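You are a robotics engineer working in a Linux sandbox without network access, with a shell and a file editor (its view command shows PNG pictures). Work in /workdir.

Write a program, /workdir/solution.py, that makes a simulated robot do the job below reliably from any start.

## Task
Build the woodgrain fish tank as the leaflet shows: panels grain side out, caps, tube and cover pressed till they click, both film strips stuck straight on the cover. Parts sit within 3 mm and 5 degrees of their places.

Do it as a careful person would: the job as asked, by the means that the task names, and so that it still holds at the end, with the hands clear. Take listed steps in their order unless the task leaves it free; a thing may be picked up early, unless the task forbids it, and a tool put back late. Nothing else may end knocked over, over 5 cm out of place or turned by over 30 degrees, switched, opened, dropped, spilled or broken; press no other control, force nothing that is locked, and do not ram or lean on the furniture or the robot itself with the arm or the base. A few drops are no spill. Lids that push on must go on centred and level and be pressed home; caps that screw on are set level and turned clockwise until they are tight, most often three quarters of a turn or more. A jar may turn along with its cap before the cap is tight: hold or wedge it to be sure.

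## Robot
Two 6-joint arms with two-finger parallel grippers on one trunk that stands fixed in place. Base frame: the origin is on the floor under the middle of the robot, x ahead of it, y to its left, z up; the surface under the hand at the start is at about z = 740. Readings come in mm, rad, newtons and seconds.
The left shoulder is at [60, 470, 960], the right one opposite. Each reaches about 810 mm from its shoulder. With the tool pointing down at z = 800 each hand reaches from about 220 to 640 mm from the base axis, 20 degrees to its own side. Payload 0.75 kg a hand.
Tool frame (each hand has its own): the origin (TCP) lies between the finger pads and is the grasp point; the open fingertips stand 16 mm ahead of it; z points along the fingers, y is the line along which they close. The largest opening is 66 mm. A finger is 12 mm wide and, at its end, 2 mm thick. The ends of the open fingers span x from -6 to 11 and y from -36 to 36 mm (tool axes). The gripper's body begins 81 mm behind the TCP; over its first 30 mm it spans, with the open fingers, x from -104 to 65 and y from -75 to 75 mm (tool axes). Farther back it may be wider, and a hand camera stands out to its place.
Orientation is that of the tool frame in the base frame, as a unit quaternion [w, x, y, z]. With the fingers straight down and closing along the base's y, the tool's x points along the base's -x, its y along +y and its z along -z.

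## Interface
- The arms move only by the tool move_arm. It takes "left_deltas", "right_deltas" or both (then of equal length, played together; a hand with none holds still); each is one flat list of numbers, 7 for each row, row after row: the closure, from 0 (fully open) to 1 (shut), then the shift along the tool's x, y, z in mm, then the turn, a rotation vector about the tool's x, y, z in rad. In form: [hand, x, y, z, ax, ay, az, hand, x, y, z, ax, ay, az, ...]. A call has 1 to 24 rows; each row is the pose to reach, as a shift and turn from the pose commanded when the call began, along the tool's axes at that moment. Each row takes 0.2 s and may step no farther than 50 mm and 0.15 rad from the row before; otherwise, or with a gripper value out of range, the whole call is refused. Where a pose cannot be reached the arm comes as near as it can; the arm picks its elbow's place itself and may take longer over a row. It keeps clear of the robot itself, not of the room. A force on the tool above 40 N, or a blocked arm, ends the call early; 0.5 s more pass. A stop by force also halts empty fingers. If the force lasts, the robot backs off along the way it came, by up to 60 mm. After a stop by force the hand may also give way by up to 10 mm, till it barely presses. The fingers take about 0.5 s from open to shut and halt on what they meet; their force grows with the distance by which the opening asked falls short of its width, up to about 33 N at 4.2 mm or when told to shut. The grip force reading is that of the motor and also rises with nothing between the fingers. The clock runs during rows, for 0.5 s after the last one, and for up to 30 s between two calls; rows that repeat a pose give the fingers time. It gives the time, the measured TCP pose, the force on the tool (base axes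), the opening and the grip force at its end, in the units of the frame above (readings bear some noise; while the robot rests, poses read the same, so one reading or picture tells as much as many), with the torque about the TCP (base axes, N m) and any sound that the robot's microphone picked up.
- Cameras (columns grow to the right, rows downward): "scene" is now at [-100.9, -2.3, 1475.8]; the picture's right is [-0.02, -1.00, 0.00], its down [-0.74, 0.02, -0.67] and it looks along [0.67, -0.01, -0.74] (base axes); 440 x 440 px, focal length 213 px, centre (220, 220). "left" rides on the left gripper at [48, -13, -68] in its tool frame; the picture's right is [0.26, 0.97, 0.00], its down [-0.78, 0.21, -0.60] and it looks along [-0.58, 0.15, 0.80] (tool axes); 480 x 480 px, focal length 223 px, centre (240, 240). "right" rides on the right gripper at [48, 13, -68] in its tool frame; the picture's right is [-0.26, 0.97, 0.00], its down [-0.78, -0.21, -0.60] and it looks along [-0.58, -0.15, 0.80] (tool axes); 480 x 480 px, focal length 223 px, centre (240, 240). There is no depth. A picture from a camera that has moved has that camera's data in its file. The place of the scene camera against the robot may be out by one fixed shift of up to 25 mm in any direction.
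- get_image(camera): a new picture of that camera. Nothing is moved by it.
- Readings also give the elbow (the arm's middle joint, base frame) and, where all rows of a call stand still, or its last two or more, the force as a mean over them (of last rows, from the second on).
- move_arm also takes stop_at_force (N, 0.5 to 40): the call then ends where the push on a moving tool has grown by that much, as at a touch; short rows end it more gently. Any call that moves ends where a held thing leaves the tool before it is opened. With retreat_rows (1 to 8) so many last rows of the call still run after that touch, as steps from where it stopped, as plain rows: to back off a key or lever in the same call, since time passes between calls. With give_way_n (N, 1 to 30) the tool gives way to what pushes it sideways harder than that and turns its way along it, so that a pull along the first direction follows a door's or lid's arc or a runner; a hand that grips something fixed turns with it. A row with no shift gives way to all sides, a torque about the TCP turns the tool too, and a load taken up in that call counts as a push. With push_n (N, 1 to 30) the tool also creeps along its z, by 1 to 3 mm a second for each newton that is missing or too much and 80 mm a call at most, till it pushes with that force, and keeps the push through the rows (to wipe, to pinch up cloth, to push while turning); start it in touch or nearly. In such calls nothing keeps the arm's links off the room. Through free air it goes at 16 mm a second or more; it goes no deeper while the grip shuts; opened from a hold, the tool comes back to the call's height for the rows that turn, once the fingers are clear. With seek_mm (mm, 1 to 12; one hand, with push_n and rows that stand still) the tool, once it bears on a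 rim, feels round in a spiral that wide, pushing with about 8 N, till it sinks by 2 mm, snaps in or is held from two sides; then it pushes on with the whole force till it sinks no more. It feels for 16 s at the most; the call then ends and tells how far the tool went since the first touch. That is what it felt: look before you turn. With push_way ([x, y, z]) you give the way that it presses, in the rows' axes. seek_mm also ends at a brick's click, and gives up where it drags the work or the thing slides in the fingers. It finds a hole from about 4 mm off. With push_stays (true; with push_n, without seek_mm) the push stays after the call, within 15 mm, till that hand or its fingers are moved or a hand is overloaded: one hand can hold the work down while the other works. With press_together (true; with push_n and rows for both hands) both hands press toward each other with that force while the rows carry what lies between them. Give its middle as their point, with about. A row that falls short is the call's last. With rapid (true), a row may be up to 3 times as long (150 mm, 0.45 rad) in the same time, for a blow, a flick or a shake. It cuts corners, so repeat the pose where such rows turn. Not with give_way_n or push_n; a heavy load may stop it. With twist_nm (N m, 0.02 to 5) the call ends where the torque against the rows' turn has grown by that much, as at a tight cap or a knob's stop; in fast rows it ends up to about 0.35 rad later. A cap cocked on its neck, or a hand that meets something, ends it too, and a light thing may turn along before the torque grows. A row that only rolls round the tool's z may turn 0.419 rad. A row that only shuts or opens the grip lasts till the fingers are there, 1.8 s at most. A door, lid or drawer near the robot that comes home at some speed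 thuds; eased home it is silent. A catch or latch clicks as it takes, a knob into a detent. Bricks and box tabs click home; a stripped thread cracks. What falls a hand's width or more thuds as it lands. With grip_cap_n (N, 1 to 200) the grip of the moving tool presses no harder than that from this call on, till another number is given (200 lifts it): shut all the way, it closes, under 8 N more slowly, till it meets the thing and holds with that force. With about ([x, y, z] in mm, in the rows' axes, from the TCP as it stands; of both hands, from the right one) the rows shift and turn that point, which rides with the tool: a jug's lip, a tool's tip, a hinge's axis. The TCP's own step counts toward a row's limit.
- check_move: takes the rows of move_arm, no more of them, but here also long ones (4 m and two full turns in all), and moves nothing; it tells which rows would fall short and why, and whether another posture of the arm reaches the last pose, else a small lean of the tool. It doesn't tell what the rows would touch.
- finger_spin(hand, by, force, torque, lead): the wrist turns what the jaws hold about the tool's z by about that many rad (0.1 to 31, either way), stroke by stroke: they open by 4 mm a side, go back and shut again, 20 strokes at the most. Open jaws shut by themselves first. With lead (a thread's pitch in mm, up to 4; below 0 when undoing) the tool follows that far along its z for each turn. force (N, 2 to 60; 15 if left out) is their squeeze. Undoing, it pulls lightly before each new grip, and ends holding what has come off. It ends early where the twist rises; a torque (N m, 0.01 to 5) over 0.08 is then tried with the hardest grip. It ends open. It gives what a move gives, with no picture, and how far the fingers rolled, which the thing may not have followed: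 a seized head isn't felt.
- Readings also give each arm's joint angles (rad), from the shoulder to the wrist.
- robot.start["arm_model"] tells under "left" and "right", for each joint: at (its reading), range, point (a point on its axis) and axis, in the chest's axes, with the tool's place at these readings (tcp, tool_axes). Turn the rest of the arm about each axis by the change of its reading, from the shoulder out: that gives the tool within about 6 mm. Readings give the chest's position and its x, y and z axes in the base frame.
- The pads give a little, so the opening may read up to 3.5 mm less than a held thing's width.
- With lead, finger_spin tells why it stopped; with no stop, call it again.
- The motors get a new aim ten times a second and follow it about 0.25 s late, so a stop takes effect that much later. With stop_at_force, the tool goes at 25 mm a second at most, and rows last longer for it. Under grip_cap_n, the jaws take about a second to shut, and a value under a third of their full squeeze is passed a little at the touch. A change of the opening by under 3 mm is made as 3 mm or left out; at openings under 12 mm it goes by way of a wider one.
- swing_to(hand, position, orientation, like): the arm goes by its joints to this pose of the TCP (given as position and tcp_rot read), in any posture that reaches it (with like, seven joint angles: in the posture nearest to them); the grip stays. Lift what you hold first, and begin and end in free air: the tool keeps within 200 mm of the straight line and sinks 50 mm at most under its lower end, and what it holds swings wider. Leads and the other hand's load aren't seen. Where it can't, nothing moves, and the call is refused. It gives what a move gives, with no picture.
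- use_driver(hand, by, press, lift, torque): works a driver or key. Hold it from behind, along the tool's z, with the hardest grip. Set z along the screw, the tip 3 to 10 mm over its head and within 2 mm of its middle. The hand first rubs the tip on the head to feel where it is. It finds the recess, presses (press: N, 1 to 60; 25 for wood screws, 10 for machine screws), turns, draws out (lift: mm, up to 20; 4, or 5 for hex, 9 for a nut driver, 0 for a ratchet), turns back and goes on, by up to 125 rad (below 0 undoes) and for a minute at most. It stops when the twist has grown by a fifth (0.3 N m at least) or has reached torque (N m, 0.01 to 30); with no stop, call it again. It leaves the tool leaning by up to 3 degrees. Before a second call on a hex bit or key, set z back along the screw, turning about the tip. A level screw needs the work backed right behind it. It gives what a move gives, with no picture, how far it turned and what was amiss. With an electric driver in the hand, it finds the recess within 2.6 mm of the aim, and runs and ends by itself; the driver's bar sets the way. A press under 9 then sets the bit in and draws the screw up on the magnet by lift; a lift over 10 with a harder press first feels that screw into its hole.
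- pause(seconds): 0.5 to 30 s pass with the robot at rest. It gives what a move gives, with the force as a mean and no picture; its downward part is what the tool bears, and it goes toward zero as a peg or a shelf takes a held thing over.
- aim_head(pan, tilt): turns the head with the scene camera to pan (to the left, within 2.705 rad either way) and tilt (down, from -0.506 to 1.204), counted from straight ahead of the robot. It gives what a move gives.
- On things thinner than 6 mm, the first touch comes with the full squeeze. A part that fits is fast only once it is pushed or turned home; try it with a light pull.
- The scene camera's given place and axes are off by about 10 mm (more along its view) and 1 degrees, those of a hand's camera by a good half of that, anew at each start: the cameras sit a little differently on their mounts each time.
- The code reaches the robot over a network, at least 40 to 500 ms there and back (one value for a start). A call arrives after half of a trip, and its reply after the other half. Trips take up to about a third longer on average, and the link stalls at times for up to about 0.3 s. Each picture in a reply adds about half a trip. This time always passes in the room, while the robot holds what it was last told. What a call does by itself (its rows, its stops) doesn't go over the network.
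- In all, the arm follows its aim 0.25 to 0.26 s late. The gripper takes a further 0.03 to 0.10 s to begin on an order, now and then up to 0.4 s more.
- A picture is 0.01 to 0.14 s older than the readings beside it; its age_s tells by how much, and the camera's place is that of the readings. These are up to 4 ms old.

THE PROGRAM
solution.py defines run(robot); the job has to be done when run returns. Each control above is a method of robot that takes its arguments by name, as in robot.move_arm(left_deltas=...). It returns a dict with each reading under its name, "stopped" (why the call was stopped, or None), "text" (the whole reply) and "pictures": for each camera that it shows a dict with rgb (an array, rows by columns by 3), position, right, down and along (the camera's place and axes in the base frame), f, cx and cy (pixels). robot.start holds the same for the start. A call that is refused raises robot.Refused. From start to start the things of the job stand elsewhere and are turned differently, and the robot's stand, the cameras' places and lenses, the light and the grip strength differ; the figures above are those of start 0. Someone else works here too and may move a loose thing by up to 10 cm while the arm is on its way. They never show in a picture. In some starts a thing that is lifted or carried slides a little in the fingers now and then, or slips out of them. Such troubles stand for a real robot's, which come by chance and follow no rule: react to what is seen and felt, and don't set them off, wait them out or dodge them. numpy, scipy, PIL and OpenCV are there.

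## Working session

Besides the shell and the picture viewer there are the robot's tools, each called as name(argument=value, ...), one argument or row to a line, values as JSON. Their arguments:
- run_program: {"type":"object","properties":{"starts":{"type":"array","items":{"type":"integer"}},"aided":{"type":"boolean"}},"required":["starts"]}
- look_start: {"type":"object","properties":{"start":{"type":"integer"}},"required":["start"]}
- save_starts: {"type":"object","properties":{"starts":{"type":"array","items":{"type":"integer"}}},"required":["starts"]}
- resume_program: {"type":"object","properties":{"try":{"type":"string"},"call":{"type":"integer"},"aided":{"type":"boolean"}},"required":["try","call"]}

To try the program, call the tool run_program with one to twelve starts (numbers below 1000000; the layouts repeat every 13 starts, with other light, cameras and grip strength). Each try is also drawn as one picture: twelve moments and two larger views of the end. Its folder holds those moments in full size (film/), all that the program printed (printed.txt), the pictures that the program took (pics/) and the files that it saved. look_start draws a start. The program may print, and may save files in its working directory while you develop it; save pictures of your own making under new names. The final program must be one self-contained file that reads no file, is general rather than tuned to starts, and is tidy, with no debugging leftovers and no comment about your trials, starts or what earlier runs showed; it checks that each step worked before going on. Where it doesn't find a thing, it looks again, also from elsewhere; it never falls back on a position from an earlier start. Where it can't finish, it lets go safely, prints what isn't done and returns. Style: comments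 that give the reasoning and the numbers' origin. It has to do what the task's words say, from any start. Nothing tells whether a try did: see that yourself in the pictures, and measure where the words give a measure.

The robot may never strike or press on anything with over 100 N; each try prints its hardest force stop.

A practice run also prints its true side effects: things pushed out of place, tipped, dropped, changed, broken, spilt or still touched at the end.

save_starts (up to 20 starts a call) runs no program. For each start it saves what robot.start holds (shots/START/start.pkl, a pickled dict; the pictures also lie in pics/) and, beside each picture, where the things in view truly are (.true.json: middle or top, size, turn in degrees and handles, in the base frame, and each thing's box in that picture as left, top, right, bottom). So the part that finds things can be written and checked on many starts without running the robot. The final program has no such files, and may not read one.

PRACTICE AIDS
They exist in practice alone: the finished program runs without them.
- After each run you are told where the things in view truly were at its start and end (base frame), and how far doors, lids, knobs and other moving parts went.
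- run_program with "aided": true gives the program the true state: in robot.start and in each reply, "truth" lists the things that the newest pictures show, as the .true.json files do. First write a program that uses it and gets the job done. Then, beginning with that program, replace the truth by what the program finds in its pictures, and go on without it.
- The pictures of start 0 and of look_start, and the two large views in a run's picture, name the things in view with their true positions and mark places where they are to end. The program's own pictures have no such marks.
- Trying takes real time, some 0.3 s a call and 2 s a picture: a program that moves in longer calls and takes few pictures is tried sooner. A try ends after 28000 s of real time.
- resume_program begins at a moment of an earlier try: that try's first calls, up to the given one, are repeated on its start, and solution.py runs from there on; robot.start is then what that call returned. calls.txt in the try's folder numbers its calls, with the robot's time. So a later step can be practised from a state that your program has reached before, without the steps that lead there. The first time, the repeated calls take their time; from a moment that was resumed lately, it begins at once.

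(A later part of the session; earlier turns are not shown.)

View /workdir/runs/050_start211/film.png

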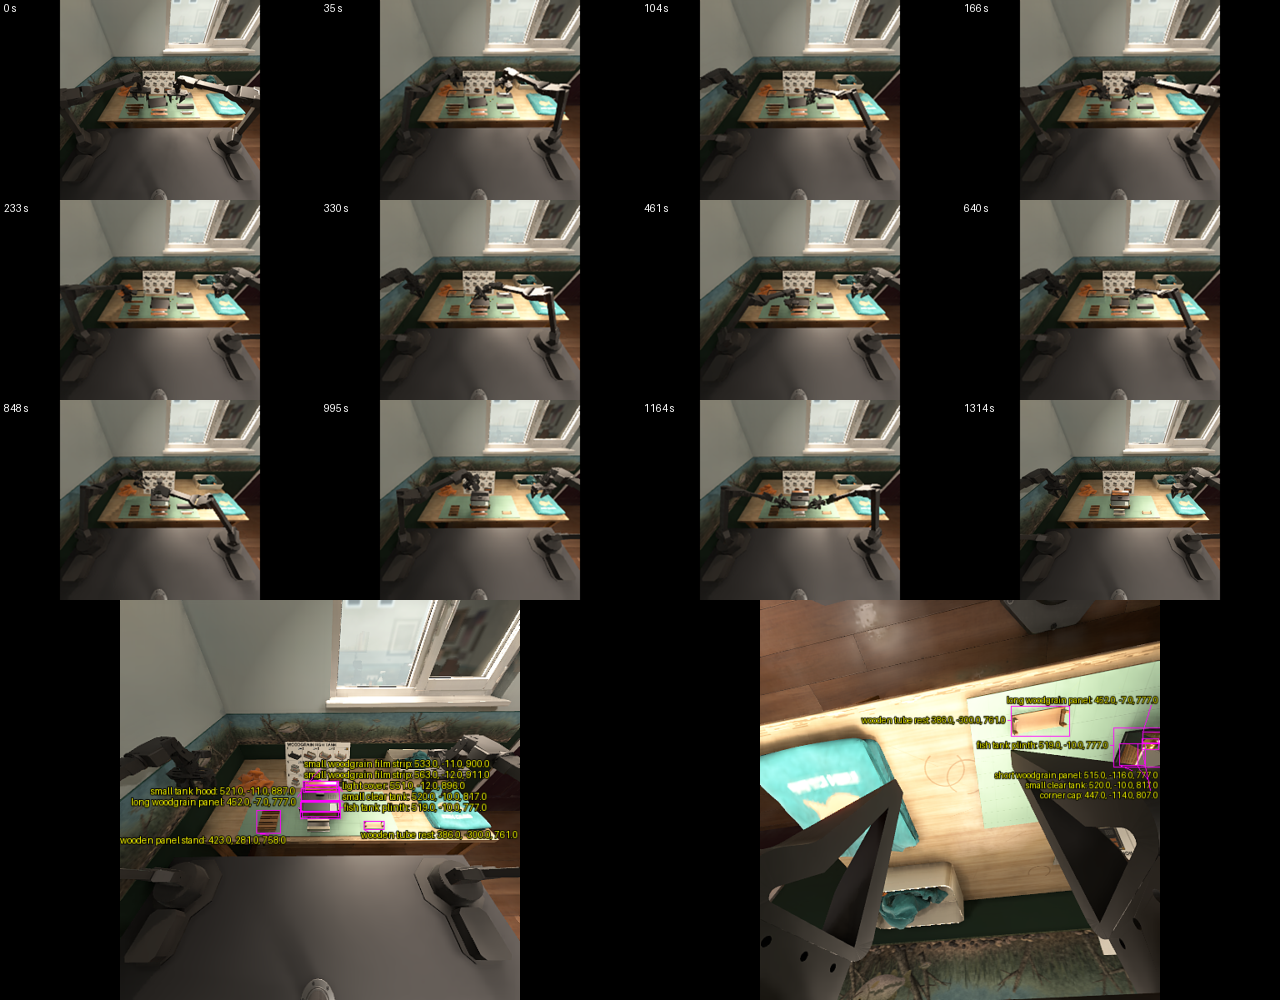

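```bash
cd /workdir && cat src/10_geom.py src/20_shapes.py src/25_parts.py
```

```text
import collections
import contextlib
import copy
import functools
import itertools
import re

import cv2
import numpy as np
from scipy import ndimage
from scipy.optimize import linprog
from scipy.spatial import ConvexHull
from scipy.spatial.transform import Rotation

DEG = np.pi / 180
EX, EY, EZ = np.eye(3)


# ----------------------------------------------------------------------------
# Poses (4 x 4 matrices, mm) and twists (shift, then rotation vector)
# ----------------------------------------------------------------------------

def unit(v):
    v = np.asarray(v, float)
    return v / (np.linalg.norm(v, axis=-1, keepdims=True) + 1e-12)


def shift(x=0.0, y=0.0, z=0.0):
    T = np.eye(4)
    T[:3, 3] = x, y, z
    return T


def turn(axis, angle):
    """A turn about axis 0, 1 or 2."""
    i, j = (axis + 1) % 3, (axis + 2) % 3
    T = np.eye(4)
    T[i, i] = T[j, j] = np.cos(angle)
    T[j, i] = np.sin(angle)
    T[i, j] = -T[j, i]
    return T


def inv(T):
    out = np.eye(4)
    out[:3, :3] = T[:3, :3].T
    out[:3, 3] = -T[:3, :3].T @ T[:3, 3]
    return out


def apply(T, points):
    return np.asarray(points, float) @ T[:3, :3].T + T[:3, 3]


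def twist(v):
    T = shift(*v[:3])
    T[:3, :3] = cv2.Rodrigues(np.array(v[3:], float))[0]
    return T


def untwist(T):
    return np.r_[T[:3, 3], Rotation.from_matrix(T[:3, :3]).as_rotvec()]


def adjoint(T):
    """Turns a small twist in the frame T into one about the base's origin."""
    A = np.zeros((6, 6))
    A[:3, :3] = A[3:, 3:] = T[:3, :3]
    A[:3, 3:] = np.cross(T[:3, 3], T[:3, :3].T).T
    return A


def yaw_of(T):
    return np.arctan2(T[1, 0] - T[0, 1], T[0, 0] + T[1, 1])


def flattened(T):
    """What of a pose lies in the plane of x and y."""
    return shift(*T[:2, 3]) @ turn(2, yaw_of(T))


# ----------------------------------------------------------------------------
# Kinematics. The lengths are the distances between the joints' points in
# robot.start["arm_model"]; its third joint is a dummy and is left out.
# ----------------------------------------------------------------------------

SIDE = {"left": 1, "right": -1}
UPPER_ARM = np.array([59.55, 0.0, 300.0])
FOREARM, HAND = 300.0, 199.75


def shoulder(side):
    return np.array([60.0, 470.0 * SIDE[side], 960.0])


def chain(side, q):
    """The tool's pose, and each joint's axis and a point on it."""
    s = SIDE[side]
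    upper = shift(*shoulder(side)) @ turn(2, -s * q[0]) @ turn(1, q[1])
    fore = upper @ shift(*UPPER_ARM) @ turn(1, q[2])
    wrist = fore @ shift(z=FOREARM) @ turn(2, -s * q[3]) @ turn(1, q[4])
    tool = wrist @ turn(2, -s * q[5]) @ shift(z=HAND)
    axes = np.array([-s * EZ, upper[:3, 1], fore[:3, 1], -s * fore[:3, 2], wrist[:3, 1], -s * wrist[:3, 2]])
    points = np.array([T[:3, 3] for T in (upper, upper, fore, wrist, wrist, wrist)])
    return tool, axes, points


def forward(side, q):
    return chain(side, q)[0]


def jacobian(side, q, about=None):
    """Shift of a point (the TCP if none is given) and turn, in base axes, per joint."""
    tool, axes, points = chain(side, q)
    about = tool[:3, 3] if about is None else about
    return np.vstack([np.cross(axes, about - points).T, axes.T])


def inverse(side, T):
    """Joint angles (elbow up, wrist bent down) for one pose or a stack of poses.

    A pose out of reach gives the stretched arm, which no joint limit used here admits."""
    s = SIDE[side]
    w = T[..., :3, 3] - HAND * T[..., :3, 2] - shoulder(side)
    heading = np.arctan2(w[..., 1], w[..., 0])
    upper, crook = np.linalg.norm(UPPER_ARM), np.arctan2(UPPER_ARM[0], UPPER_ARM[2])
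    bend = np.arccos(np.clip(((w * w).sum(-1) - upper ** 2 - FOREARM ** 2) / (2 * upper * FOREARM), -1, 1))
    lean = (np.arctan2(np.hypot(w[..., 0], w[..., 1]), w[..., 2])
            - np.arctan2(FOREARM * np.sin(bend), upper + FOREARM * np.cos(bend)))
    ch, sh, cp, sp = np.cos(heading), np.sin(heading), np.cos(lean + bend), np.sin(lean + bend)
    fore = np.stack([np.stack(axis, -1) for axis in
                     ((ch * cp, sh * cp, -sp), (-sh, ch, 0 * ch), (ch * sp, sh * sp, cp))], -2)
    M = fore @ T[..., :3, :3]
    return np.stack([-s * heading, lean - crook, bend + crook, -s * np.arctan2(M[..., 1, 2], M[..., 0, 2]),
                     np.arccos(np.clip(M[..., 2, 2], -1, 1)), -s * np.arctan2(M[..., 2, 1], -M[..., 2, 0])], -1)


def read_joints(side, reply):
    """The joint readings come in steps of 0.1 degrees (1 mm at the tool); the TCP
    reading is ten times finer, so both are fitted together."""
    q = np.array(reply[side + "_joint angles"], float)[[0, 1, 3, 4, 5, 6]]
    tool, J = forward(side, q), jacobian(side, q)
    read = Rotation.from_quat(np.roll(reply[side + "_tcp_rot"], -1))
    turned = (read * Rotation.from_matrix(tool[:3, :3]).inv()).as_rotvec()
    mm, rad = 0.05, 0.0006
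    A = np.vstack([J[:3] / mm, J[3:] / rad, np.eye(6) / rad])
    b = np.r_[(reply[side + "_position"] - tool[:3, 3]) / mm, turned / rad, np.zeros(6)]
    return q + np.linalg.lstsq(A, b, rcond=None)[0]


# ----------------------------------------------------------------------------
# Shapes: every thing is a few convex pieces, which serve both to predict its
# edges in a picture and to keep the hands off it.
# ----------------------------------------------------------------------------

# Each surface's median RGB in pictures balanced on the board, and the spread of its hue.
COLOURS = {
    "table": ((175, 153, 106), 0.1), "board": ((145, 180, 140), 0.1),
    "dark": ((80, 79, 70), 0.1), "dark side": ((33, 34, 28), 0.15),
    "grain": ((220, 150, 90), 0.25), "grain side": ((100, 66, 33), 0.3),
    "pale": ((230, 218, 177), 0.08), "pale side": ((125, 116, 88), 0.08),
    "wood": ((110, 84, 55), 0.2), "white": ((212, 214, 197), 0.1), "silver": ((195, 203, 188), 0.08),
    "gold": ((112, 104, 40), 0.28), "chrome": ((140, 143, 130), 0.1),
    # Against these two no edge is sought: it couldn't be told from their own.
    "print": ((212, 214, 197), 0.1), "unknown": ((128, 128, 128), 9.0),
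}
COLOUR = {name: i for i, name in enumerate(COLOURS)}
MATERIAL = np.array([COLOUR[name.split()[0]] for name in COLOURS])


class Piece:
    """A convex solid. `paint` names its colour, or does so for a face's normal. The light comes from
    above, so that may be a pair: the colour of a face while it looks up, and a darker one otherwise."""

    def __init__(self, points, paint, creases=False, edges=True, glass=False):
        hull = ConvexHull(np.asarray(points, float))
        planes, face = np.unique(hull.equations.round(4) + 0.0, axis=0, return_inverse=True)
        self.points, self.triangles = hull.points[hull.vertices], hull.points[hull.simplices]
        self.normals, self.offsets = planes[:, :3], planes[:, 3]
        self.colours = np.array([[COLOUR[name] for name in np.broadcast_to(paint(n) if callable(paint) else paint, 2)]
                                 for n in self.normals])
        self.creases, self.glass = creases, glass
        found = [(*np.delete(hull.simplices[i], k), face[i], face[j])
                 for i, others in enumerate(hull.neighbors) for k, j in enumerate(others)
                 if edges and not glass and i < j and face[i] != face[j]]
        found = np.array(found, int).reshape(-1, 4)
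        self.ends, self.faces = hull.points[found[:, :2]], found[:, 2:]


def box(xs, ys, zs, paint, bevel=0.0, **options):
    corners = np.array(list(itertools.product(xs, ys, zs)), float)
    if bevel:
        inward = bevel * np.sign(corners.mean(0) - corners)
        corners = np.vstack([corners + inward * (1 - axis) for axis in np.eye(3)])
    return Piece(corners, paint, **options)


def lathe(profile, paint, frame=np.eye(4), sides=20, **options):
    """A solid of revolution about z from (radius, height) pairs."""
    angles = np.arange(sides) * 2 * np.pi / sides
    points = [(r * np.cos(a), r * np.sin(a), z) for r, z in profile for a in angles]
    return Piece(apply(frame, points), paint, **options)


def skin(pieces, spacing):
    """Points all over the pieces' surfaces, their corners among them."""
    points = []
    for a, b, c in np.concatenate([piece.triangles for piece in pieces]):
        n = int(np.linalg.norm([a - b, b - c, c - a], axis=1).max() / spacing) + 1
        i, j = np.triu_indices(n + 1)
        points.append(a + np.outer(j / n, b - a) + np.outer(i / n, c - b))
    points = np.vstack([piece.points for piece in pieces] + points)
    return points[np.unique(np.rint(points / spacing), axis=0, return_index=True)[1]]


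def span(half, middle=0.0):
    return middle - half, middle + half


BLACK, GRAIN, PALE = ((name, name + " side") for name in ("dark", "grain", "pale"))


# A thing's frame: the origin under its middle, x away from the robot and y to the
# left when it stands as in the leaflet. Outer sizes are the kit's and the task's;
# the details were measured in close pictures.

def finger_shape(sign):
    """A finger, from its gripping face: the blade as it looks, its end at its full 2 mm, and the root."""
    blade = [(x, y, 13.5) for x in (-0.4, 9.9) for y in (0.1, 0.4)]
    blade += [(-22, 5.9, -48.1), (-22, 25, -48.1), (19.5, 6.2, -36.1), (19.5, 23.3, -36.1)]
    root = [(x, y, z) for x, z in ((19, -34), (26, -42), (28, -50), (25, -58), (-23, -45), (-25, -90), (18, -90))
            for y in (4.5, 24.5 if z > -40 else 29)]
    return [Piece(np.array(blade) * [1, sign, 1], "dark side"),
            box((-0.4, 9.9), (0, 2 * sign), (0, 13.5), "unknown", glass=True),
            Piece(np.array(root) * [1, sign, 1], "unknown", edges=False)]


def palm_shape(side):
    """The fingers' rail, the motor, the block on the back, the camera and the wrist."""
    blocks = (((-30, 29), span(75), (-118, -81)), ((-27, 30), span(20), (-165, -118)),
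              ((-104, -27), span(42), (-152, -100)), ((38, 65), span(12, -14 * SIDE[side]), (-88, -63)))
    return [box(*block, "unknown", edges=False) for block in blocks] + [
        lathe([(44, -235), (44, -150)], "unknown", sides=8, edges=False)]


def forearm_shape():
    """From the wrist back to the elbow."""
    return [lathe([(42, -FOREARM), (42, 0)], "unknown", sides=8, edges=False)]


BOARD = np.array([170.0, 430.0])  # half sizes of the green board
TABLE = -9.0  # the table's top, from the board's


def board_shape():
    return [box(span(BOARD[0]), span(BOARD[1]), (TABLE, 0), ("board", "table"), creases=True)]


def table_shape():
    """The table, as far as it matters round the board."""
    return [box((-190, 430), (-600, 520), (-50, TABLE), "table", edges=False)]


def platform_shape():
    """What the arms stand on, in the base frame; check_move refuses poses up to x = 182 and z = 836."""
    return [box((-300, 195), span(700), (600, 850), "unknown", glass=True)]


def leaflet_shape():
    """It leans on its stand like a tent."""
    return [Piece([(x, y, z) for x, z in ((-96, 0), (0, 265), (96, 0)) for y in span(210)], "print", edges=False)]


RACK_SLOTS = (-57, -19, 19, 57)


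def rack_shape():
    return [box(span(72), span(50), (0, 8), "wood", edges=False)] + [
        box(span(2.5, x + side), span(50), (8, 18), "wood", edges=False) for x in RACK_SLOTS for side in (-5, 5)]


def block_shape():
    return [box(span(40), span(60), (0, 23.5), "unknown", edges=False)]


def rest_shape():
    return [box(span(18), span(50), (0, 8), "wood", edges=False)] + [
        box(span(4, x), span(4, y), (8, 25), "wood", edges=False) for x in (-13, 13) for y in (-44, 44)]


FOLD, TAB = 66.0, 22.0  # where a film strip's end bends, and its length from there
DROOP = -6.5  # degrees by which the ends are bent where they overhang the block
ON_BLOCK = shift(z=24.5)


def strip_shape(bend):
    """Its grained face. The ends are bent up by so many degrees."""
    end = apply(shift(y=FOLD) @ turn(0, bend * DEG), list(itertools.product(span(13.5), (0, TAB), (0.2, 0.5))))
    return [box(span(13.5), span(FOLD), (0.2, 0.5), "grain"), Piece(end, "grain"), Piece(end * [1, -1, 1], "grain")]


def panel_shape(length):
    """The grain faces -x."""
    return [box(span(2), span(length / 2), (0, 40), lambda normal: GRAIN if normal[0] < -0.5 else PALE, creases=True)]


POSTS = [(67.5 * sx, 107.5 * sy) for sx in (1, -1) for sy in (1, -1)]
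FLOOR, POST_TOP = 8.0, 48.0


def plinth_shape():
    """A floor and four posts, each with a peg and with two grooves, 6 mm wide and deep."""
    pieces = [box(span(75), span(115), (0, FLOOR), BLACK, 1.0)]
    for x, y in POSTS:
        for xs, ys in ((span(6), span(6)), ((-6, -3), (-12, 6)), ((3, 6), (-12, 6)),
                       ((-12, 6), (-6, -3)), ((-12, 6), (3, 6))):
            pieces.append(box(x + np.sign(x) * np.array(xs), y + np.sign(y) * np.array(ys),
                              (FLOOR - 1, POST_TOP), BLACK, 1.0))
        pieces.append(lathe([(2.9, 47), (2.9, 55), (2, 56)], BLACK, shift(x, y), 12))
    return pieces


def tank_shape():
    """Only the black rim shows reliably; the glass is there to be kept clear of."""
    walls = [wall for s in (-1, 1) for wall in (((s * 60, s * 57), span(100)), (span(60), (s * 100, s * 97)))]
    return ([box(*wall, (110, 120), "dark side") for wall in walls]
            + [box(*wall, (0, 110), "unknown", glass=True) for wall in walls])


HANDLE, PADS, LAMP = -30.0, 30.0, 35.0  # their places behind the hood's middle


def hood_shape():
    """Lip, plate, handle and reflector; at each end a pad for the cover, a socket and a clip."""
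    pieces = [box(span(56), span(96), (0, 5), "dark side", edges=False),
              box(span(62), span(102), (4.2, 9), BLACK, 1.2),
              box(span(5.8, HANDLE), span(21.8), (8, 26.7), BLACK, 1.0),
              box(span(16, PADS), span(66), (8, 9.3), "silver")]
    for s in (-1, 1):
        pieces += [box(span(24, PADS), (s * 69, s * 92), (9, 13), "dark", edges=False),
                   box(span(11, LAMP), (s * 69, s * 78), (12, 31), ("white", "unknown"), 0.5)]
        pieces += [box(span(2.5, LAMP + x), span(3, s * 58), (8, 25), "unknown", edges=False) for x in span(10.5)]
    return pieces


def cover_shape():
    outline = ((28, 0), (28, 30), (-6, 30), (-28, 8), (-28, 0))
    return [Piece([(x, y, z) for x, z in outline for y in span(95)], BLACK, creases=True)]


def tube_shape():
    """Its origin is the middle of its axis."""
    return [lathe([(radius, first), (radius, last)], paint, turn(0, np.pi / 2), 24)
            for radius, first, last, paint in ((7.75, -58, 58, "white"), (8, 58, 68, "chrome"), (8, -68, -58, "chrome"))]


def cap_shape():
    dome = [(7.6 * np.cos(a), 12 + 7.2 * np.sin(a)) for a in np.array([0, 20, 40, 60, 80]) * DEG]
    return [lathe([(7.1, 0), (7.6, 0.5), *dome], "gold")]
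```

```bash
cd /workdir && cat src/45_bench.py src/50_find.py
```

```text
# ----------------------------------------------------------------------------
# The kit: how each part can lie and be gripped, and where it belongs.
# ----------------------------------------------------------------------------

# The tool's pose on the part, the width gripped, the opening to come with, and a penalty. Where there is
# little to hold on to, the hand sinks by some mm more before it shuts, till the fingertips are on the board.
Grasp = collections.namedtuple("Grasp", "pose width opening penalty sink", defaults=[0])

TILTS = np.arange(-60, 61, 7.5) * DEG
# The corners of a fingertip, and the middle of the pad behind it.
TIP_CORNERS, TIP = np.array([[-0.4, 0, 13.5], [9.9, 0, 13.5]]), np.array([4.6, 0, 8])
PALMS = skin(palm_shape("left") + palm_shape("right"), 8)


def pinches(point, closing, width, play, penalty=0.0, down=-EZ, sink=0):
    """Grasps at every tilt about the closing line and with the hand either way round.
    The pads lie over the point, and the fingertips reach just as far down as it."""
    grasps = []
    for sign, tilt in itertools.product((1, -1), TILTS):
        pose = np.eye(4)
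        pose[:3, :3] = np.column_stack([np.cross(sign * closing, down), sign * closing, down])
        pose = pose @ turn(1, tilt)
        reach = ((TIP_CORNERS - TIP) @ pose[:3, :3].T @ down).max()
        pose[:3, 3] = point - reach * down - pose[:3, :3] @ TIP
        grasps.append(Grasp(pose, width, min(width + 2 * play, OPEN), penalty + 0.6 * tilt ** 2, sink))
    return grasps


def turned(rest, first, last, step=5):
    return [turn(2, yaw * DEG) @ rest for yaw in range(first, last, step)]


ANY_WAY, EITHER_END = turned(np.eye(4), 0, 360), turned(np.eye(4), -90, 90)


class Part(Node):
    """A loose thing. `rests` are the poses in which it can lie on a flat top; lifted by `rise`,
    it is clear of its holder or seat, and an empty hand is clear of it. `presses` are the ways
    to bear on its top. One that doesn't stand would fall over or roll if it were set down; a limp
    one has its shape, and can be taken, only where it lies on the block."""

    def __init__(self, world, name, pieces, rests, grasps=(), presses=(), rise=45.0, stands=True, limp=False):
        super().__init__(world, name, world.board, pieces=pieces)
        self.rests, self.presses, self.rise, self.stands, self.limp = rests, presses, rise, stands, limp
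        # A hand that leans far over would touch the part with its palm or its camera.
        body = Room([(piece, np.eye(4)) for piece in pieces])
        self.grasps = [grasp for grasp in grasps if body.admits(grasp.pose, PALMS, 5)]
        corners = np.vstack([piece.points for piece in pieces])
        self.middle, self.radius = (corners.min(0) + corners.max(0)) / 2, np.linalg.norm(np.ptp(corners, axis=0)) / 2
        self.small, self.skin = self.radius < 50, skin(pieces, max(self.radius / 25, 3))
        self.found = self.sought = False
        self.inspected_at = np.inf  # where it last was looked at closely
        self.balked = 0  # how often it wouldn't go home since it was last gripped

    @property
    def centre(self):
        return apply(self.pose, self.middle)

    @property
    def inspected(self):
        return np.linalg.norm(self.centre - self.inspected_at) < 12

    @property
    def toppled(self):
        return self.small and not self.hand and self.pose[2, 2] < 0.5

    @property
    def group(self):
        """The part and all that is built on it."""
        return [part for part in self.world.parts if part.rides_on(self)]

    @property
    def doubled(self):
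        """Whether it has been fitted onto another panel, cap or strip, so that its middle lies within that one."""
        likes = [other for other in self.world.parts if other.found and other is not self and other.name[-3:] == self.name[-3:]]
        return any((np.abs(apply(inv(other.pose), self.centre) - other.middle) < np.ptp(other.skin, axis=0) / 2 + 1.5).all()
                   for other in likes)

    def mark(self, found):
        for part in self.group:
            part.found, part.sought = found, False

    def tire_of(self, used):
        """Makes a grasp and its likes dearer, so that a second try doesn't fail as the first did."""
        self.grasps, self.presses = (
            [g._replace(penalty=g.penalty + (np.abs((g.pose - used.pose) * [60, 60, 60, 1]).max() < 10)) for g in grasps]
            for grasps in (self.grasps, self.presses))

    def unsettle(self, mm):
        """It may have slid by about so much: between the pads, or on what it stands on."""
        if self.hand:
            self.doubt(mm * np.array([1, 0.1, 1, 0.2, 2, 0.2]), inv(self.local) @ shift(*TIP))
        else:
            self.doubt(mm * np.array([1, 1, 0.1, 0.05, 0.05, 0.5]), inv(self.pose) @ shift(*self.pose[:3, 3]))


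def make_panel(world, length):
    # By its faces anywhere along the top; one that lies flat, across its edges.
    places = np.arange(-90, 91, 15.0)
    places = places[np.abs(places) < length / 2 - 10]
    grasps = [g for y in places for g in pinches([0, y, 21], EX, 4, 6, (y / 60) ** 2)]
    grasps += [g for y in places for s in (-1, 1) for g in pinches([-s, y, 20], EZ, 40, 5, 3, s * EX, sink=4.5)]
    rests = [rest for s in (-1, 1) for rest in turned(shift(z=2) @ turn(1, s * np.pi / 2) @ shift(z=-20), -90, 90)]
    name = "long panel" if length > 150 else "short panel"
    return Part(world, name, panel_shape(length), rests, grasps, rise=62, stands=False)


def make_cap(world):
    ways = [turn(2, a)[:3, 0] for a in np.arange(0, 180, 15) * DEG]
    grasps = [g for closing in ways for g in pinches([0, 0, 3.5], closing, 15, 5)]
    # Where room is short, it is taken higher up and with less play.
    grasps += [g for closing in ways for g in pinches([0, 0, 6.5], closing, 15, 3, 1.5)]
    # One that lies on its side, with its x down, is taken by its sides, so near its top that the
    # fingertips don't stick out under it once it is upright; or else from end to end.
    for down, closing in (turn(2, roll * DEG)[:3, :2].T for roll in (0, -20, 20)):
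        grasps += pinches((5.5 - 8 * abs(down[1])) * down + 10.5 * EZ, closing, 15, 3, 0.5 + abs(down[1]), down)
    grasps += pinches([5, 0, 9.6], EZ, 19, 5, 2, EX)
    rests = [np.eye(4), *turned(shift(-9, 0, 7.6) @ turn(1, np.pi / 2), 0, 360, 45)]
    # Fingertips 6 mm apart straddle the dome's top; wider apart, they would cock the cap. Their ends have to be level.
    presses = [Grasp(shift(z=12) @ pose @ shift(*-6.6 * EZ - TIP_CORNERS.mean(0)), 0, 6, (lean / 20) ** 2)
               for lean in range(-24, 25, 8) for pose in turned(turn(0, np.pi + lean * DEG), 0, 360, 20)]
    return Part(world, "cap", cap_shape(), rests, grasps, presses)


def make_tube(world):
    # Its seat is at the end of the arms' reach, so the hand may also lean round it toward the robot.
    grasps = [g for lean in (0, 15) for closing, _, up in [turn(1, -lean * DEG)[:3, :3].T] for y in range(-30, 31, 15)
              for g in pinches(y * EY - (5.5 - lean / 15) * up, closing, 15, 6, (y / 30) ** 2 + lean / 40, -up)]
    return Part(world, "tube", tube_shape(), turned(shift(z=8), -90, 90), grasps, pinches([0, 0, 6.5], EX, 0, 4.5), stands=False)


SIGHTS = 14  # the filter keeps track of where so many past pictures were taken from


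class Bench(World):
    """The green board and all that stands on or round it."""

    def __init__(self):
        super().__init__()
        self.board = Node(self, "board", pieces=board_shape())
        self.viewpoints = itertools.cycle([Node(self, "viewpoint") for _ in range(SIGHTS)])
        self.complete_sights = []  # those of the first search that found all parts
        self.platform = Fixture(self, "platform", pieces=platform_shape())
        self.table = Fixture(self, "table", self.board, pieces=table_shape())
        self.rack = Fixture(self, "rack", self.board, shift(-68, 280), rack_shape())
        self.block = Fixture(self, "block", self.board, shift(-107.5, 0), block_shape())
        self.rest = Fixture(self, "rest", self.board, shift(-110, -300), rest_shape())

        self.plinth = Part(self, "plinth", plinth_shape(), EITHER_END, [
            g for x, y in POSTS for closing in (EX, EY)
            for g in pinches([x, y, 26] - 3 * np.sign([x, y, 0]) * closing, closing, 18, 8)])
        self.panels = [make_panel(self, length) for length in (121, 121, 201, 201)]
        self.caps = [make_cap(self) for _ in POSTS]
        self.tank = Part(self, "tank", tank_shape(), EITHER_END,
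                         [g for x in span(58.5) for g in pinches([x, 0, 94], EX, 3, 9)], rise=75)
        self.hood = Part(self, "hood", hood_shape(), ANY_WAY,
                         pinches([HANDLE, 0, 12], EX, 12, 7) + pinches([HANDLE, 0, 12], EY, 44, 8, 1.0))
        self.tube = make_tube(self)
        self.cover = Part(self, "cover", cover_shape(), ANY_WAY,
                          [g for y in range(-45, 46, 15) for g in pinches([0, y, 1.5], EX, 56, 5, (y / 30) ** 2, sink=3)],
                          [g for pose in turned(np.eye(4), 0, 180, 45) for g in pinches([4, 0, 30], pose[:3, 0], 0, 4.5)])
        self.strips = [Part(self, "film strip", strip_shape(DROOP), turned(ON_BLOCK, -90, 90), limp=True) for _ in range(2)]
        self.leaflet = Part(self, "leaflet", leaflet_shape(), turned(np.eye(4), -40, 41))
        # Of things of one colour the larger comes first, as the smaller would fit into its outline.
        self.parts = [self.leaflet, self.plinth, self.hood, self.cover, self.tank,
                      *self.panels[::-1], *self.strips, self.tube, *self.caps]

        # What lies in a holder is first expected there; the panels lean 5 degrees in their slots.
        homes = [(panel, self.rack, shift(x, 0, 8) @ turn(1, -5 * DEG), [1, 2, 0.3, 0.1, 2, 0.3])
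                 for panel, x in zip(self.panels, RACK_SLOTS)]
        homes += [(strip, self.block, shift(x) @ ON_BLOCK, [1, 1, 0.5, 0.1, 0.1, 0.5])
                  for strip, x in zip(self.strips, span(27.5))]
        homes += [(self.tube, self.rest, shift(z=19), [1, 0.7, 0.5, 0.1, 0, 0.3])]
        for part, holder, local, sigmas in homes:
            part.put(holder, local, sigmas)
            part.found = True

    def bodies(self):
        return [self.board] + [part for part in self.parts if part.found]

    def floor(self, x, y):
        """The height of the broad top or post, if any, on which a small thing would come to lie."""
        height, plinth_tops = ground(x, y), [(self.plinth, which) for which in (0, 1, 7, 13, 19)]
        for body, which in ((self.rack, 0), (self.block, 0), *plinth_tops, (self.hood, 1)):
            if body.found:
                slab, frame = body.pieces[which], inv(self.board.pose) @ body.pose
                low, high = slab.points.min(0), slab.points.max(0)
                places = apply(inv(frame), np.stack([x, y, height], -1))
                over = ((places > low) & (places < high))[..., :2].all(-1)
                height = np.where(over, height + high[2] - places[..., 2], height)
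        return height


def ground(x, y):
    """The height of the board, or of the table beside it."""
    return np.where((np.abs(x) < BOARD[0]) & (np.abs(y) < BOARD[1]), 0.0, TABLE)


# ----------------------------------------------------------------------------
# Finding things anew, by colour. This gives a pose to a few millimetres, near
# enough for the edges to take over.
# ----------------------------------------------------------------------------

CAST, GLARE = 0.4, 0.06  # how far a hue may be shifted by a camera's colour cast, and by the light's angle


def likeness(tones, colour, slack=0.0):
    """From 0 to 1. Shade and glare change a surface's brightness by a factor of about 1.6."""
    miss = tones - TONES[colour]
    return np.exp(-0.5 * ((miss[..., 0] / 0.5) ** 2 + (miss[..., 1:] ** 2).sum(-1) / (SPREADS[colour] + slack) ** 2))


def find_board(bench, view):
    """The board is the green rectangle of its size on the table (z = 740 by the task)."""
    cell, height = 5.0, 740 - TABLE
    x, y = np.meshgrid(np.arange(100, 900, cell), np.arange(-750, 750, cell), indexing="ij")
    size = np.rint(2 * BOARD / cell).astype(int)

    def within(values, more):
        return ndimage.uniform_filter(values, size + more) * np.prod(size + more)

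    options = []
    for yaw in np.arange(-15, 16, 1.5) * DEG:
        frame = shift(500, 0, height) @ turn(2, yaw) @ shift(-500)
        tones = tone(view.colours(view.pixels(apply(inv(view.camera.pose) @ frame, np.stack([x, y, 0 * x], -1)))))
        green = likeness(tones, COLOUR["board"], CAST) - likeness(tones, COLOUR["table"], CAST)
        # The rim counts most: the middle is covered with things, and the table shows all round.
        score = 2 * within(green, 0) - 0.8 * within(green, -12) - within(green, 10)
        best = np.unravel_index(score.argmax(), score.shape)
        options.append((score[best], frame @ shift(x[best], y[best])))
    bench.board.put(None, max(options, key=lambda option: option[0])[1], [30, 30, 4, 0.2, 0.2, 2])


class Sight:
    """A view kept for later, pinned to the board, with what the known things should show in it."""

    STEP = 2

    def __init__(self, bench, view):
        self.view = copy.copy(view)
        self.view.camera = next(bench.viewpoints)
        self.view.camera.put(view.camera, np.eye(4), np.zeros(6))
        self.view.camera.hand_to(bench.board)
        self.view.hands = [(piece, inv(view.camera.pose) @ body.pose)
                           for body in bench.solids() if body.hand for piece in body.pieces]
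        self.grid = np.stack(np.meshgrid(*[np.arange(0.0, view.size, self.STEP)] * 2), -1)
        self.predict(bench)
        tones = tone(view.colours(self.grid))
        plain = np.isfinite(self.depth) & np.isin(self.colour, [COLOUR["board"], COLOUR["table"]])
        self.tones = tones - np.median((tones - TONES[self.colour])[plain], 0)

    def predict(self, bench):
        self.eye = self.view.camera.local  # copied, as the filter gives that viewpoint to a later sight
        self.depth, self.colour = np.full(self.grid.shape[:2], np.inf), np.zeros(self.grid.shape[:2], int)
        self.draw(self.view.hands)
        for body in bench.solids():
            if not body.hand:
                self.add(body)

    def add(self, body):
        self.draw([(piece, inv(self.view.camera.pose) @ body.pose) for piece in body.pieces])

    def draw(self, placed):
        depth, colour = (a.reshape(self.depth.shape) for a in cast(self.view, placed, self.grid.reshape(-1, 2)))
        self.depth, self.colour = np.minimum(depth, self.depth), np.where(depth < self.depth, colour, self.colour)

    def votes(self, colours):
        """Per pixel: 1 for one of these colours that no known thing accounts for, -0.5 for any other."""
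        match = np.max([likeness(self.tones, colour, GLARE) for colour in colours], 0)
        known = np.maximum(likeness(self.tones, self.colour, GLARE), likeness(self.tones, COLOUR["table"], GLARE))
        return np.where(match > 0.08, match > 2 * known, -0.5)

    def gather(self, votes, points, radius):
        """The votes for points (in the board's frame) on a thing of that radius. Hidden points
        get none, and a thing that would be under 24 pixels across gets fewer."""
        points = apply(inv(self.eye), points)
        pixels, depth = self.view.pixels(points), np.maximum(points[..., 2], 1)
        u, v = np.moveaxis(np.clip(np.rint(pixels / self.STEP), 0, len(votes) - 1).astype(int), -1, 0)
        weight = np.minimum(radius * self.view.f / depth / 12, 1) ** 3
        return votes[v, u] * weight * (self.view.inside(pixels) & (self.depth[v, u] > depth - 6))


def settle(part, pose):
    """A large thing that reaches over the board's edge tips till it lies as low as it can."""
    if part.small or part.limp:
        return pose
    x, y, z = apply(pose, part.skin).T
    levers = np.stack([np.ones_like(x), y - pose[1, 3], pose[0, 3] - x], 1)
    rise, about_x, about_y = linprog([1, 0, 0], -levers, z - ground(x, y), bounds=[span(-TABLE), span(0.15), span(0.15)]).x
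    return shift(*pose[:3, 3]) @ twist([0, 0, rise, about_x, about_y, 0]) @ shift(*-pose[:3, 3]) @ pose


class Poll:
    """The votes of all sights on where a part's surface is. Clutter of its colour, like the leaflet's
    foot, was already there when all parts were accounted for; the sights of that time vote against it."""

    def __init__(self, part, sights):
        shown = {body: [piece for piece in body.pieces if not piece.glass] for body in part.group}
        colours = {colour for pieces in shown.values() for piece in pieces for colour in piece.colours.flat} - {COLOUR["unknown"], COLOUR["chrome"]}
        earlier = [] if part.small else part.world.complete_sights
        self.part, self.votes = part, {sight: sight.votes(colours) for sight in sights}
        self.clutter = {sight: np.maximum(sight.votes(colours), 0) * len(sights) / len(earlier) for sight in earlier}
        self.points = np.vstack([apply(inv(part.pose) @ body.pose, skin(pieces, max(part.radius / 12, 3)))
                                 for body, pieces in shown.items()])
        if part.small:  # its outline is blurred into what lies round it, so only its core counts
            self.points = part.middle + 0.65 * (self.points - part.middle)

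    def count(self, ballots, places):
        return sum(sight.gather(votes, places, self.part.radius) for sight, votes in ballots.items())

    def at(self, places):
        return self.count(self.votes, places) - self.count(self.clutter, places)

    def finds_clutter(self, pose):
        now, before = (np.mean(self.count(ballots, apply(pose, self.points))) for ballots in (self.votes, self.clutter))
        return before > 0.4 * max(now, 1)


def likely_poses(poll, last=None):
    """The poses at rest in which the part's surface gathers most votes: for each of the best few places,
    a list of the ways in which it may lie there. It seldom gets over 10 cm from where it last was."""
    part, points = poll.part, poll.points
    cell = float(np.clip(part.radius / 30, 3, 10))
    x, y = np.meshgrid(np.arange(-190, 430, cell), np.arange(-600, 520, cell), indexing="ij")
    floor = part.world.floor(x, y) if part.small else ground(x, y)

    @functools.lru_cache(None)
    def layer(level):
        return poll.at(np.stack([x, y, floor + level * cell], -1)).astype(np.float32)

    rim = int(1.5 * part.radius / cell) + 2
    totals = np.zeros((len(part.rests), *np.add(x.shape, 2 * rim)), np.float32)
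    for rest, total in zip(part.rests, totals):
        for i, j, level in np.rint(apply(rest, points) / cell).astype(int):
            total[rim - i:rim - i + x.shape[0], rim - j:rim - j + x.shape[1]] += layer(level)
    totals = totals[:, rim:-rim, rim:-rim] / len(points)
    best = totals.max(0) - (0 if last is None else np.maximum(np.hypot(x - last[0], y - last[1]) / 100 - 1, 0) / 2)
    for _ in range(4):
        near = np.hypot(x - x.flat[best.argmax()], y - y.flat[best.argmax()]) < 10 + part.radius / 2
        places, scores = np.stack([x[near], y[near], floor[near]], 1), totals[:, near]
        poses = []
        for k in np.argsort(-scores.max(1)):
            pose = shift(*places[scores[k].argmax()]) @ part.rests[k]
            if scores[k].max() > scores.max() - 0.6 and all(np.trace(pose[:3, :3].T @ other[:3, :3]) < 2.6 for other in poses):
                poses.append(pose)
        yield [settle(part, pose) for pose in poses[:9]]
        best[near] = -np.inf


def tumbled_poses(poll, pose):
    """The likeliest poses near this one for a long part that has fallen on or against something. For each
    way in which it may have rolled, a cloud of guesses is drawn ever tighter round those with most votes."""
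    part, options = poll.part, []
    place = shift(*apply(pose, part.middle)) @ turn(2, np.arctan2(-pose[0, 1], pose[1, 1]))
    for end, roll in itertools.product((0, 180), range(0, 360, 15)):
        rolled = turn(2, end * DEG) @ turn(1, roll * DEG) @ shift(*-part.middle)
        points, best = apply(rolled, poll.points[::2]), np.array([[0, 0, 8, 0, 0, 0]] * 10)
        for reach in np.geomspace(15, 1.5, 6):
            jitter = part.world.random.normal(size=(150, 6)) * reach * [1, 1, 0.7, 0.5 * DEG, 0, 0.5 * DEG]
            guesses = np.vstack([best, np.tile(best, (15, 1)) + jitter])
            scores = poll.at(np.array([apply(place @ twist(guess), points) for guess in guesses])).mean(1)
            best = guesses[np.argsort(-scores)[:10]]
        options.append((scores.max(), place @ twist(best.mean(0)) @ rolled))
    return [pose for _, pose in sorted(options, key=lambda option: -option[0])[:12]]


def fallen_pose(part):
    """Where the part would be if it had dropped straight down from where it last was, as back into its holder."""
    if part.limp:
        return flattened(inv(part.world.board.pose) @ part.pose) @ ON_BLOCK
    room, pose = Room(standing(part.world, part)), part.pose
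    fall = next((z for z in range(0, 400, 2) if not room.admits(shift(z=-z) @ pose, part.skin, -1.5)), 2) - 2
    return inv(part.world.board.pose) @ shift(z=-fall) @ pose


def tally(supports):
    """The share of found edge points among several supports, and their number."""
    shares, counts = np.array([(0, 0), *supports], float).T
    return shares @ counts / max(counts.sum(), 1), counts.sum()


def try_poses(poll, poses):
    """Fits the part's edges from each pose. If the sights bear the best one out, gives the
    evidence for it, the share of its edges that they show, and the filter's state with it."""
    part, results = poll.part, []
    bench, group, saved = part.world, part.group, part.world.save()
    part.mark(True)
    sigmas = [3, 3, 0.7, 0.5, 0.5, 20] if part.small else [5, 5, 0.5, 0.2, 0.2, 4] if part.limp else [5, 5, 3, 2.5, 2.5, 4]
    for pose in poses:
        bench.restore(saved)
        part.put(bench.board, pose, sigmas, inv(pose) @ shift(*apply(pose, part.middle)))
        views = sorted((sight.view for sight in poll.votes), key=lambda view: -len(bench.marks(view, group).owner))
        for view in views[:4]:
            bench.fit(view, group)
        # Only edges that fit to half a pixel tell similar poses apart; in doubt, a thing rather stands than lies.
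        (close, _), (share, count) = (tally(support for view in views[:4] for support in bench.support(view, group, within).values())
                                      for within in (0.55, 1.2))
        results.append((close + 0.05 * pose[2, 2], share, count, bench.save(), views[4:]))
    close, share, count, fitted, unused = max(results, key=lambda result: result[0])
    bench.restore(fitted)
    # The leaflet's pictures can pass for a part, but nothing lies under it.
    leaflet = Room([(piece, shift(z=-20) @ bench.leaflet.pose) for piece in bench.leaflet.pieces])
    result = None
    possible = leaflet.admits(part.pose, part.skin, -5) and not part.doubled
    if share > 0.72 and count > 12 and possible and not poll.finds_clutter(part.local):
        for view in unused:
            bench.fit(view, group)
        result = (close - 0.5) * np.sqrt(count), share, bench.save()
    bench.restore(saved)
    part.mark(False)
    return result


def candidates(poll):
    """Lists of poses to try: under where the part last was, wherever its colour shows, and tumbled about there."""
    part = poll.part
    known = not np.allclose(part.local, np.eye(4))
    firsts = [fallen_pose(part)] if known and not part.small else []
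    yield from ([pose] for pose in firsts)
    for poses in likely_poses(poll, apply(inv(part.world.board.pose), part.centre) if known else None):
        firsts.append(poses[0])
        yield poses
    yield from (tumbled_poses(poll, pose) for pose in firsts[:3] if known and not (part.small or part.limp))


def find(part, sights):
    """Takes the pose with most evidence, or the first that leaves no doubt."""
    bench, poll, results = part.world, Poll(part, sights), []
    if part is bench.leaflet:
        # It only has to be kept clear of; its colour places it well enough for that.
        part.put(bench.board, next(likely_poses(poll))[0], np.zeros(6))
        results.append((1, 1, bench.save()))
    else:
        for result in filter(None, (try_poses(poll, poses) for poses in candidates(poll))):
            results.append(result)
            if result[1] > 0.9:
                break
    part.mark(bool(results))
    if results:
        bench.restore(max(results, key=lambda result: result[0])[2])
        for sight, body in itertools.product(sights, part.group):
            sight.add(body)
```

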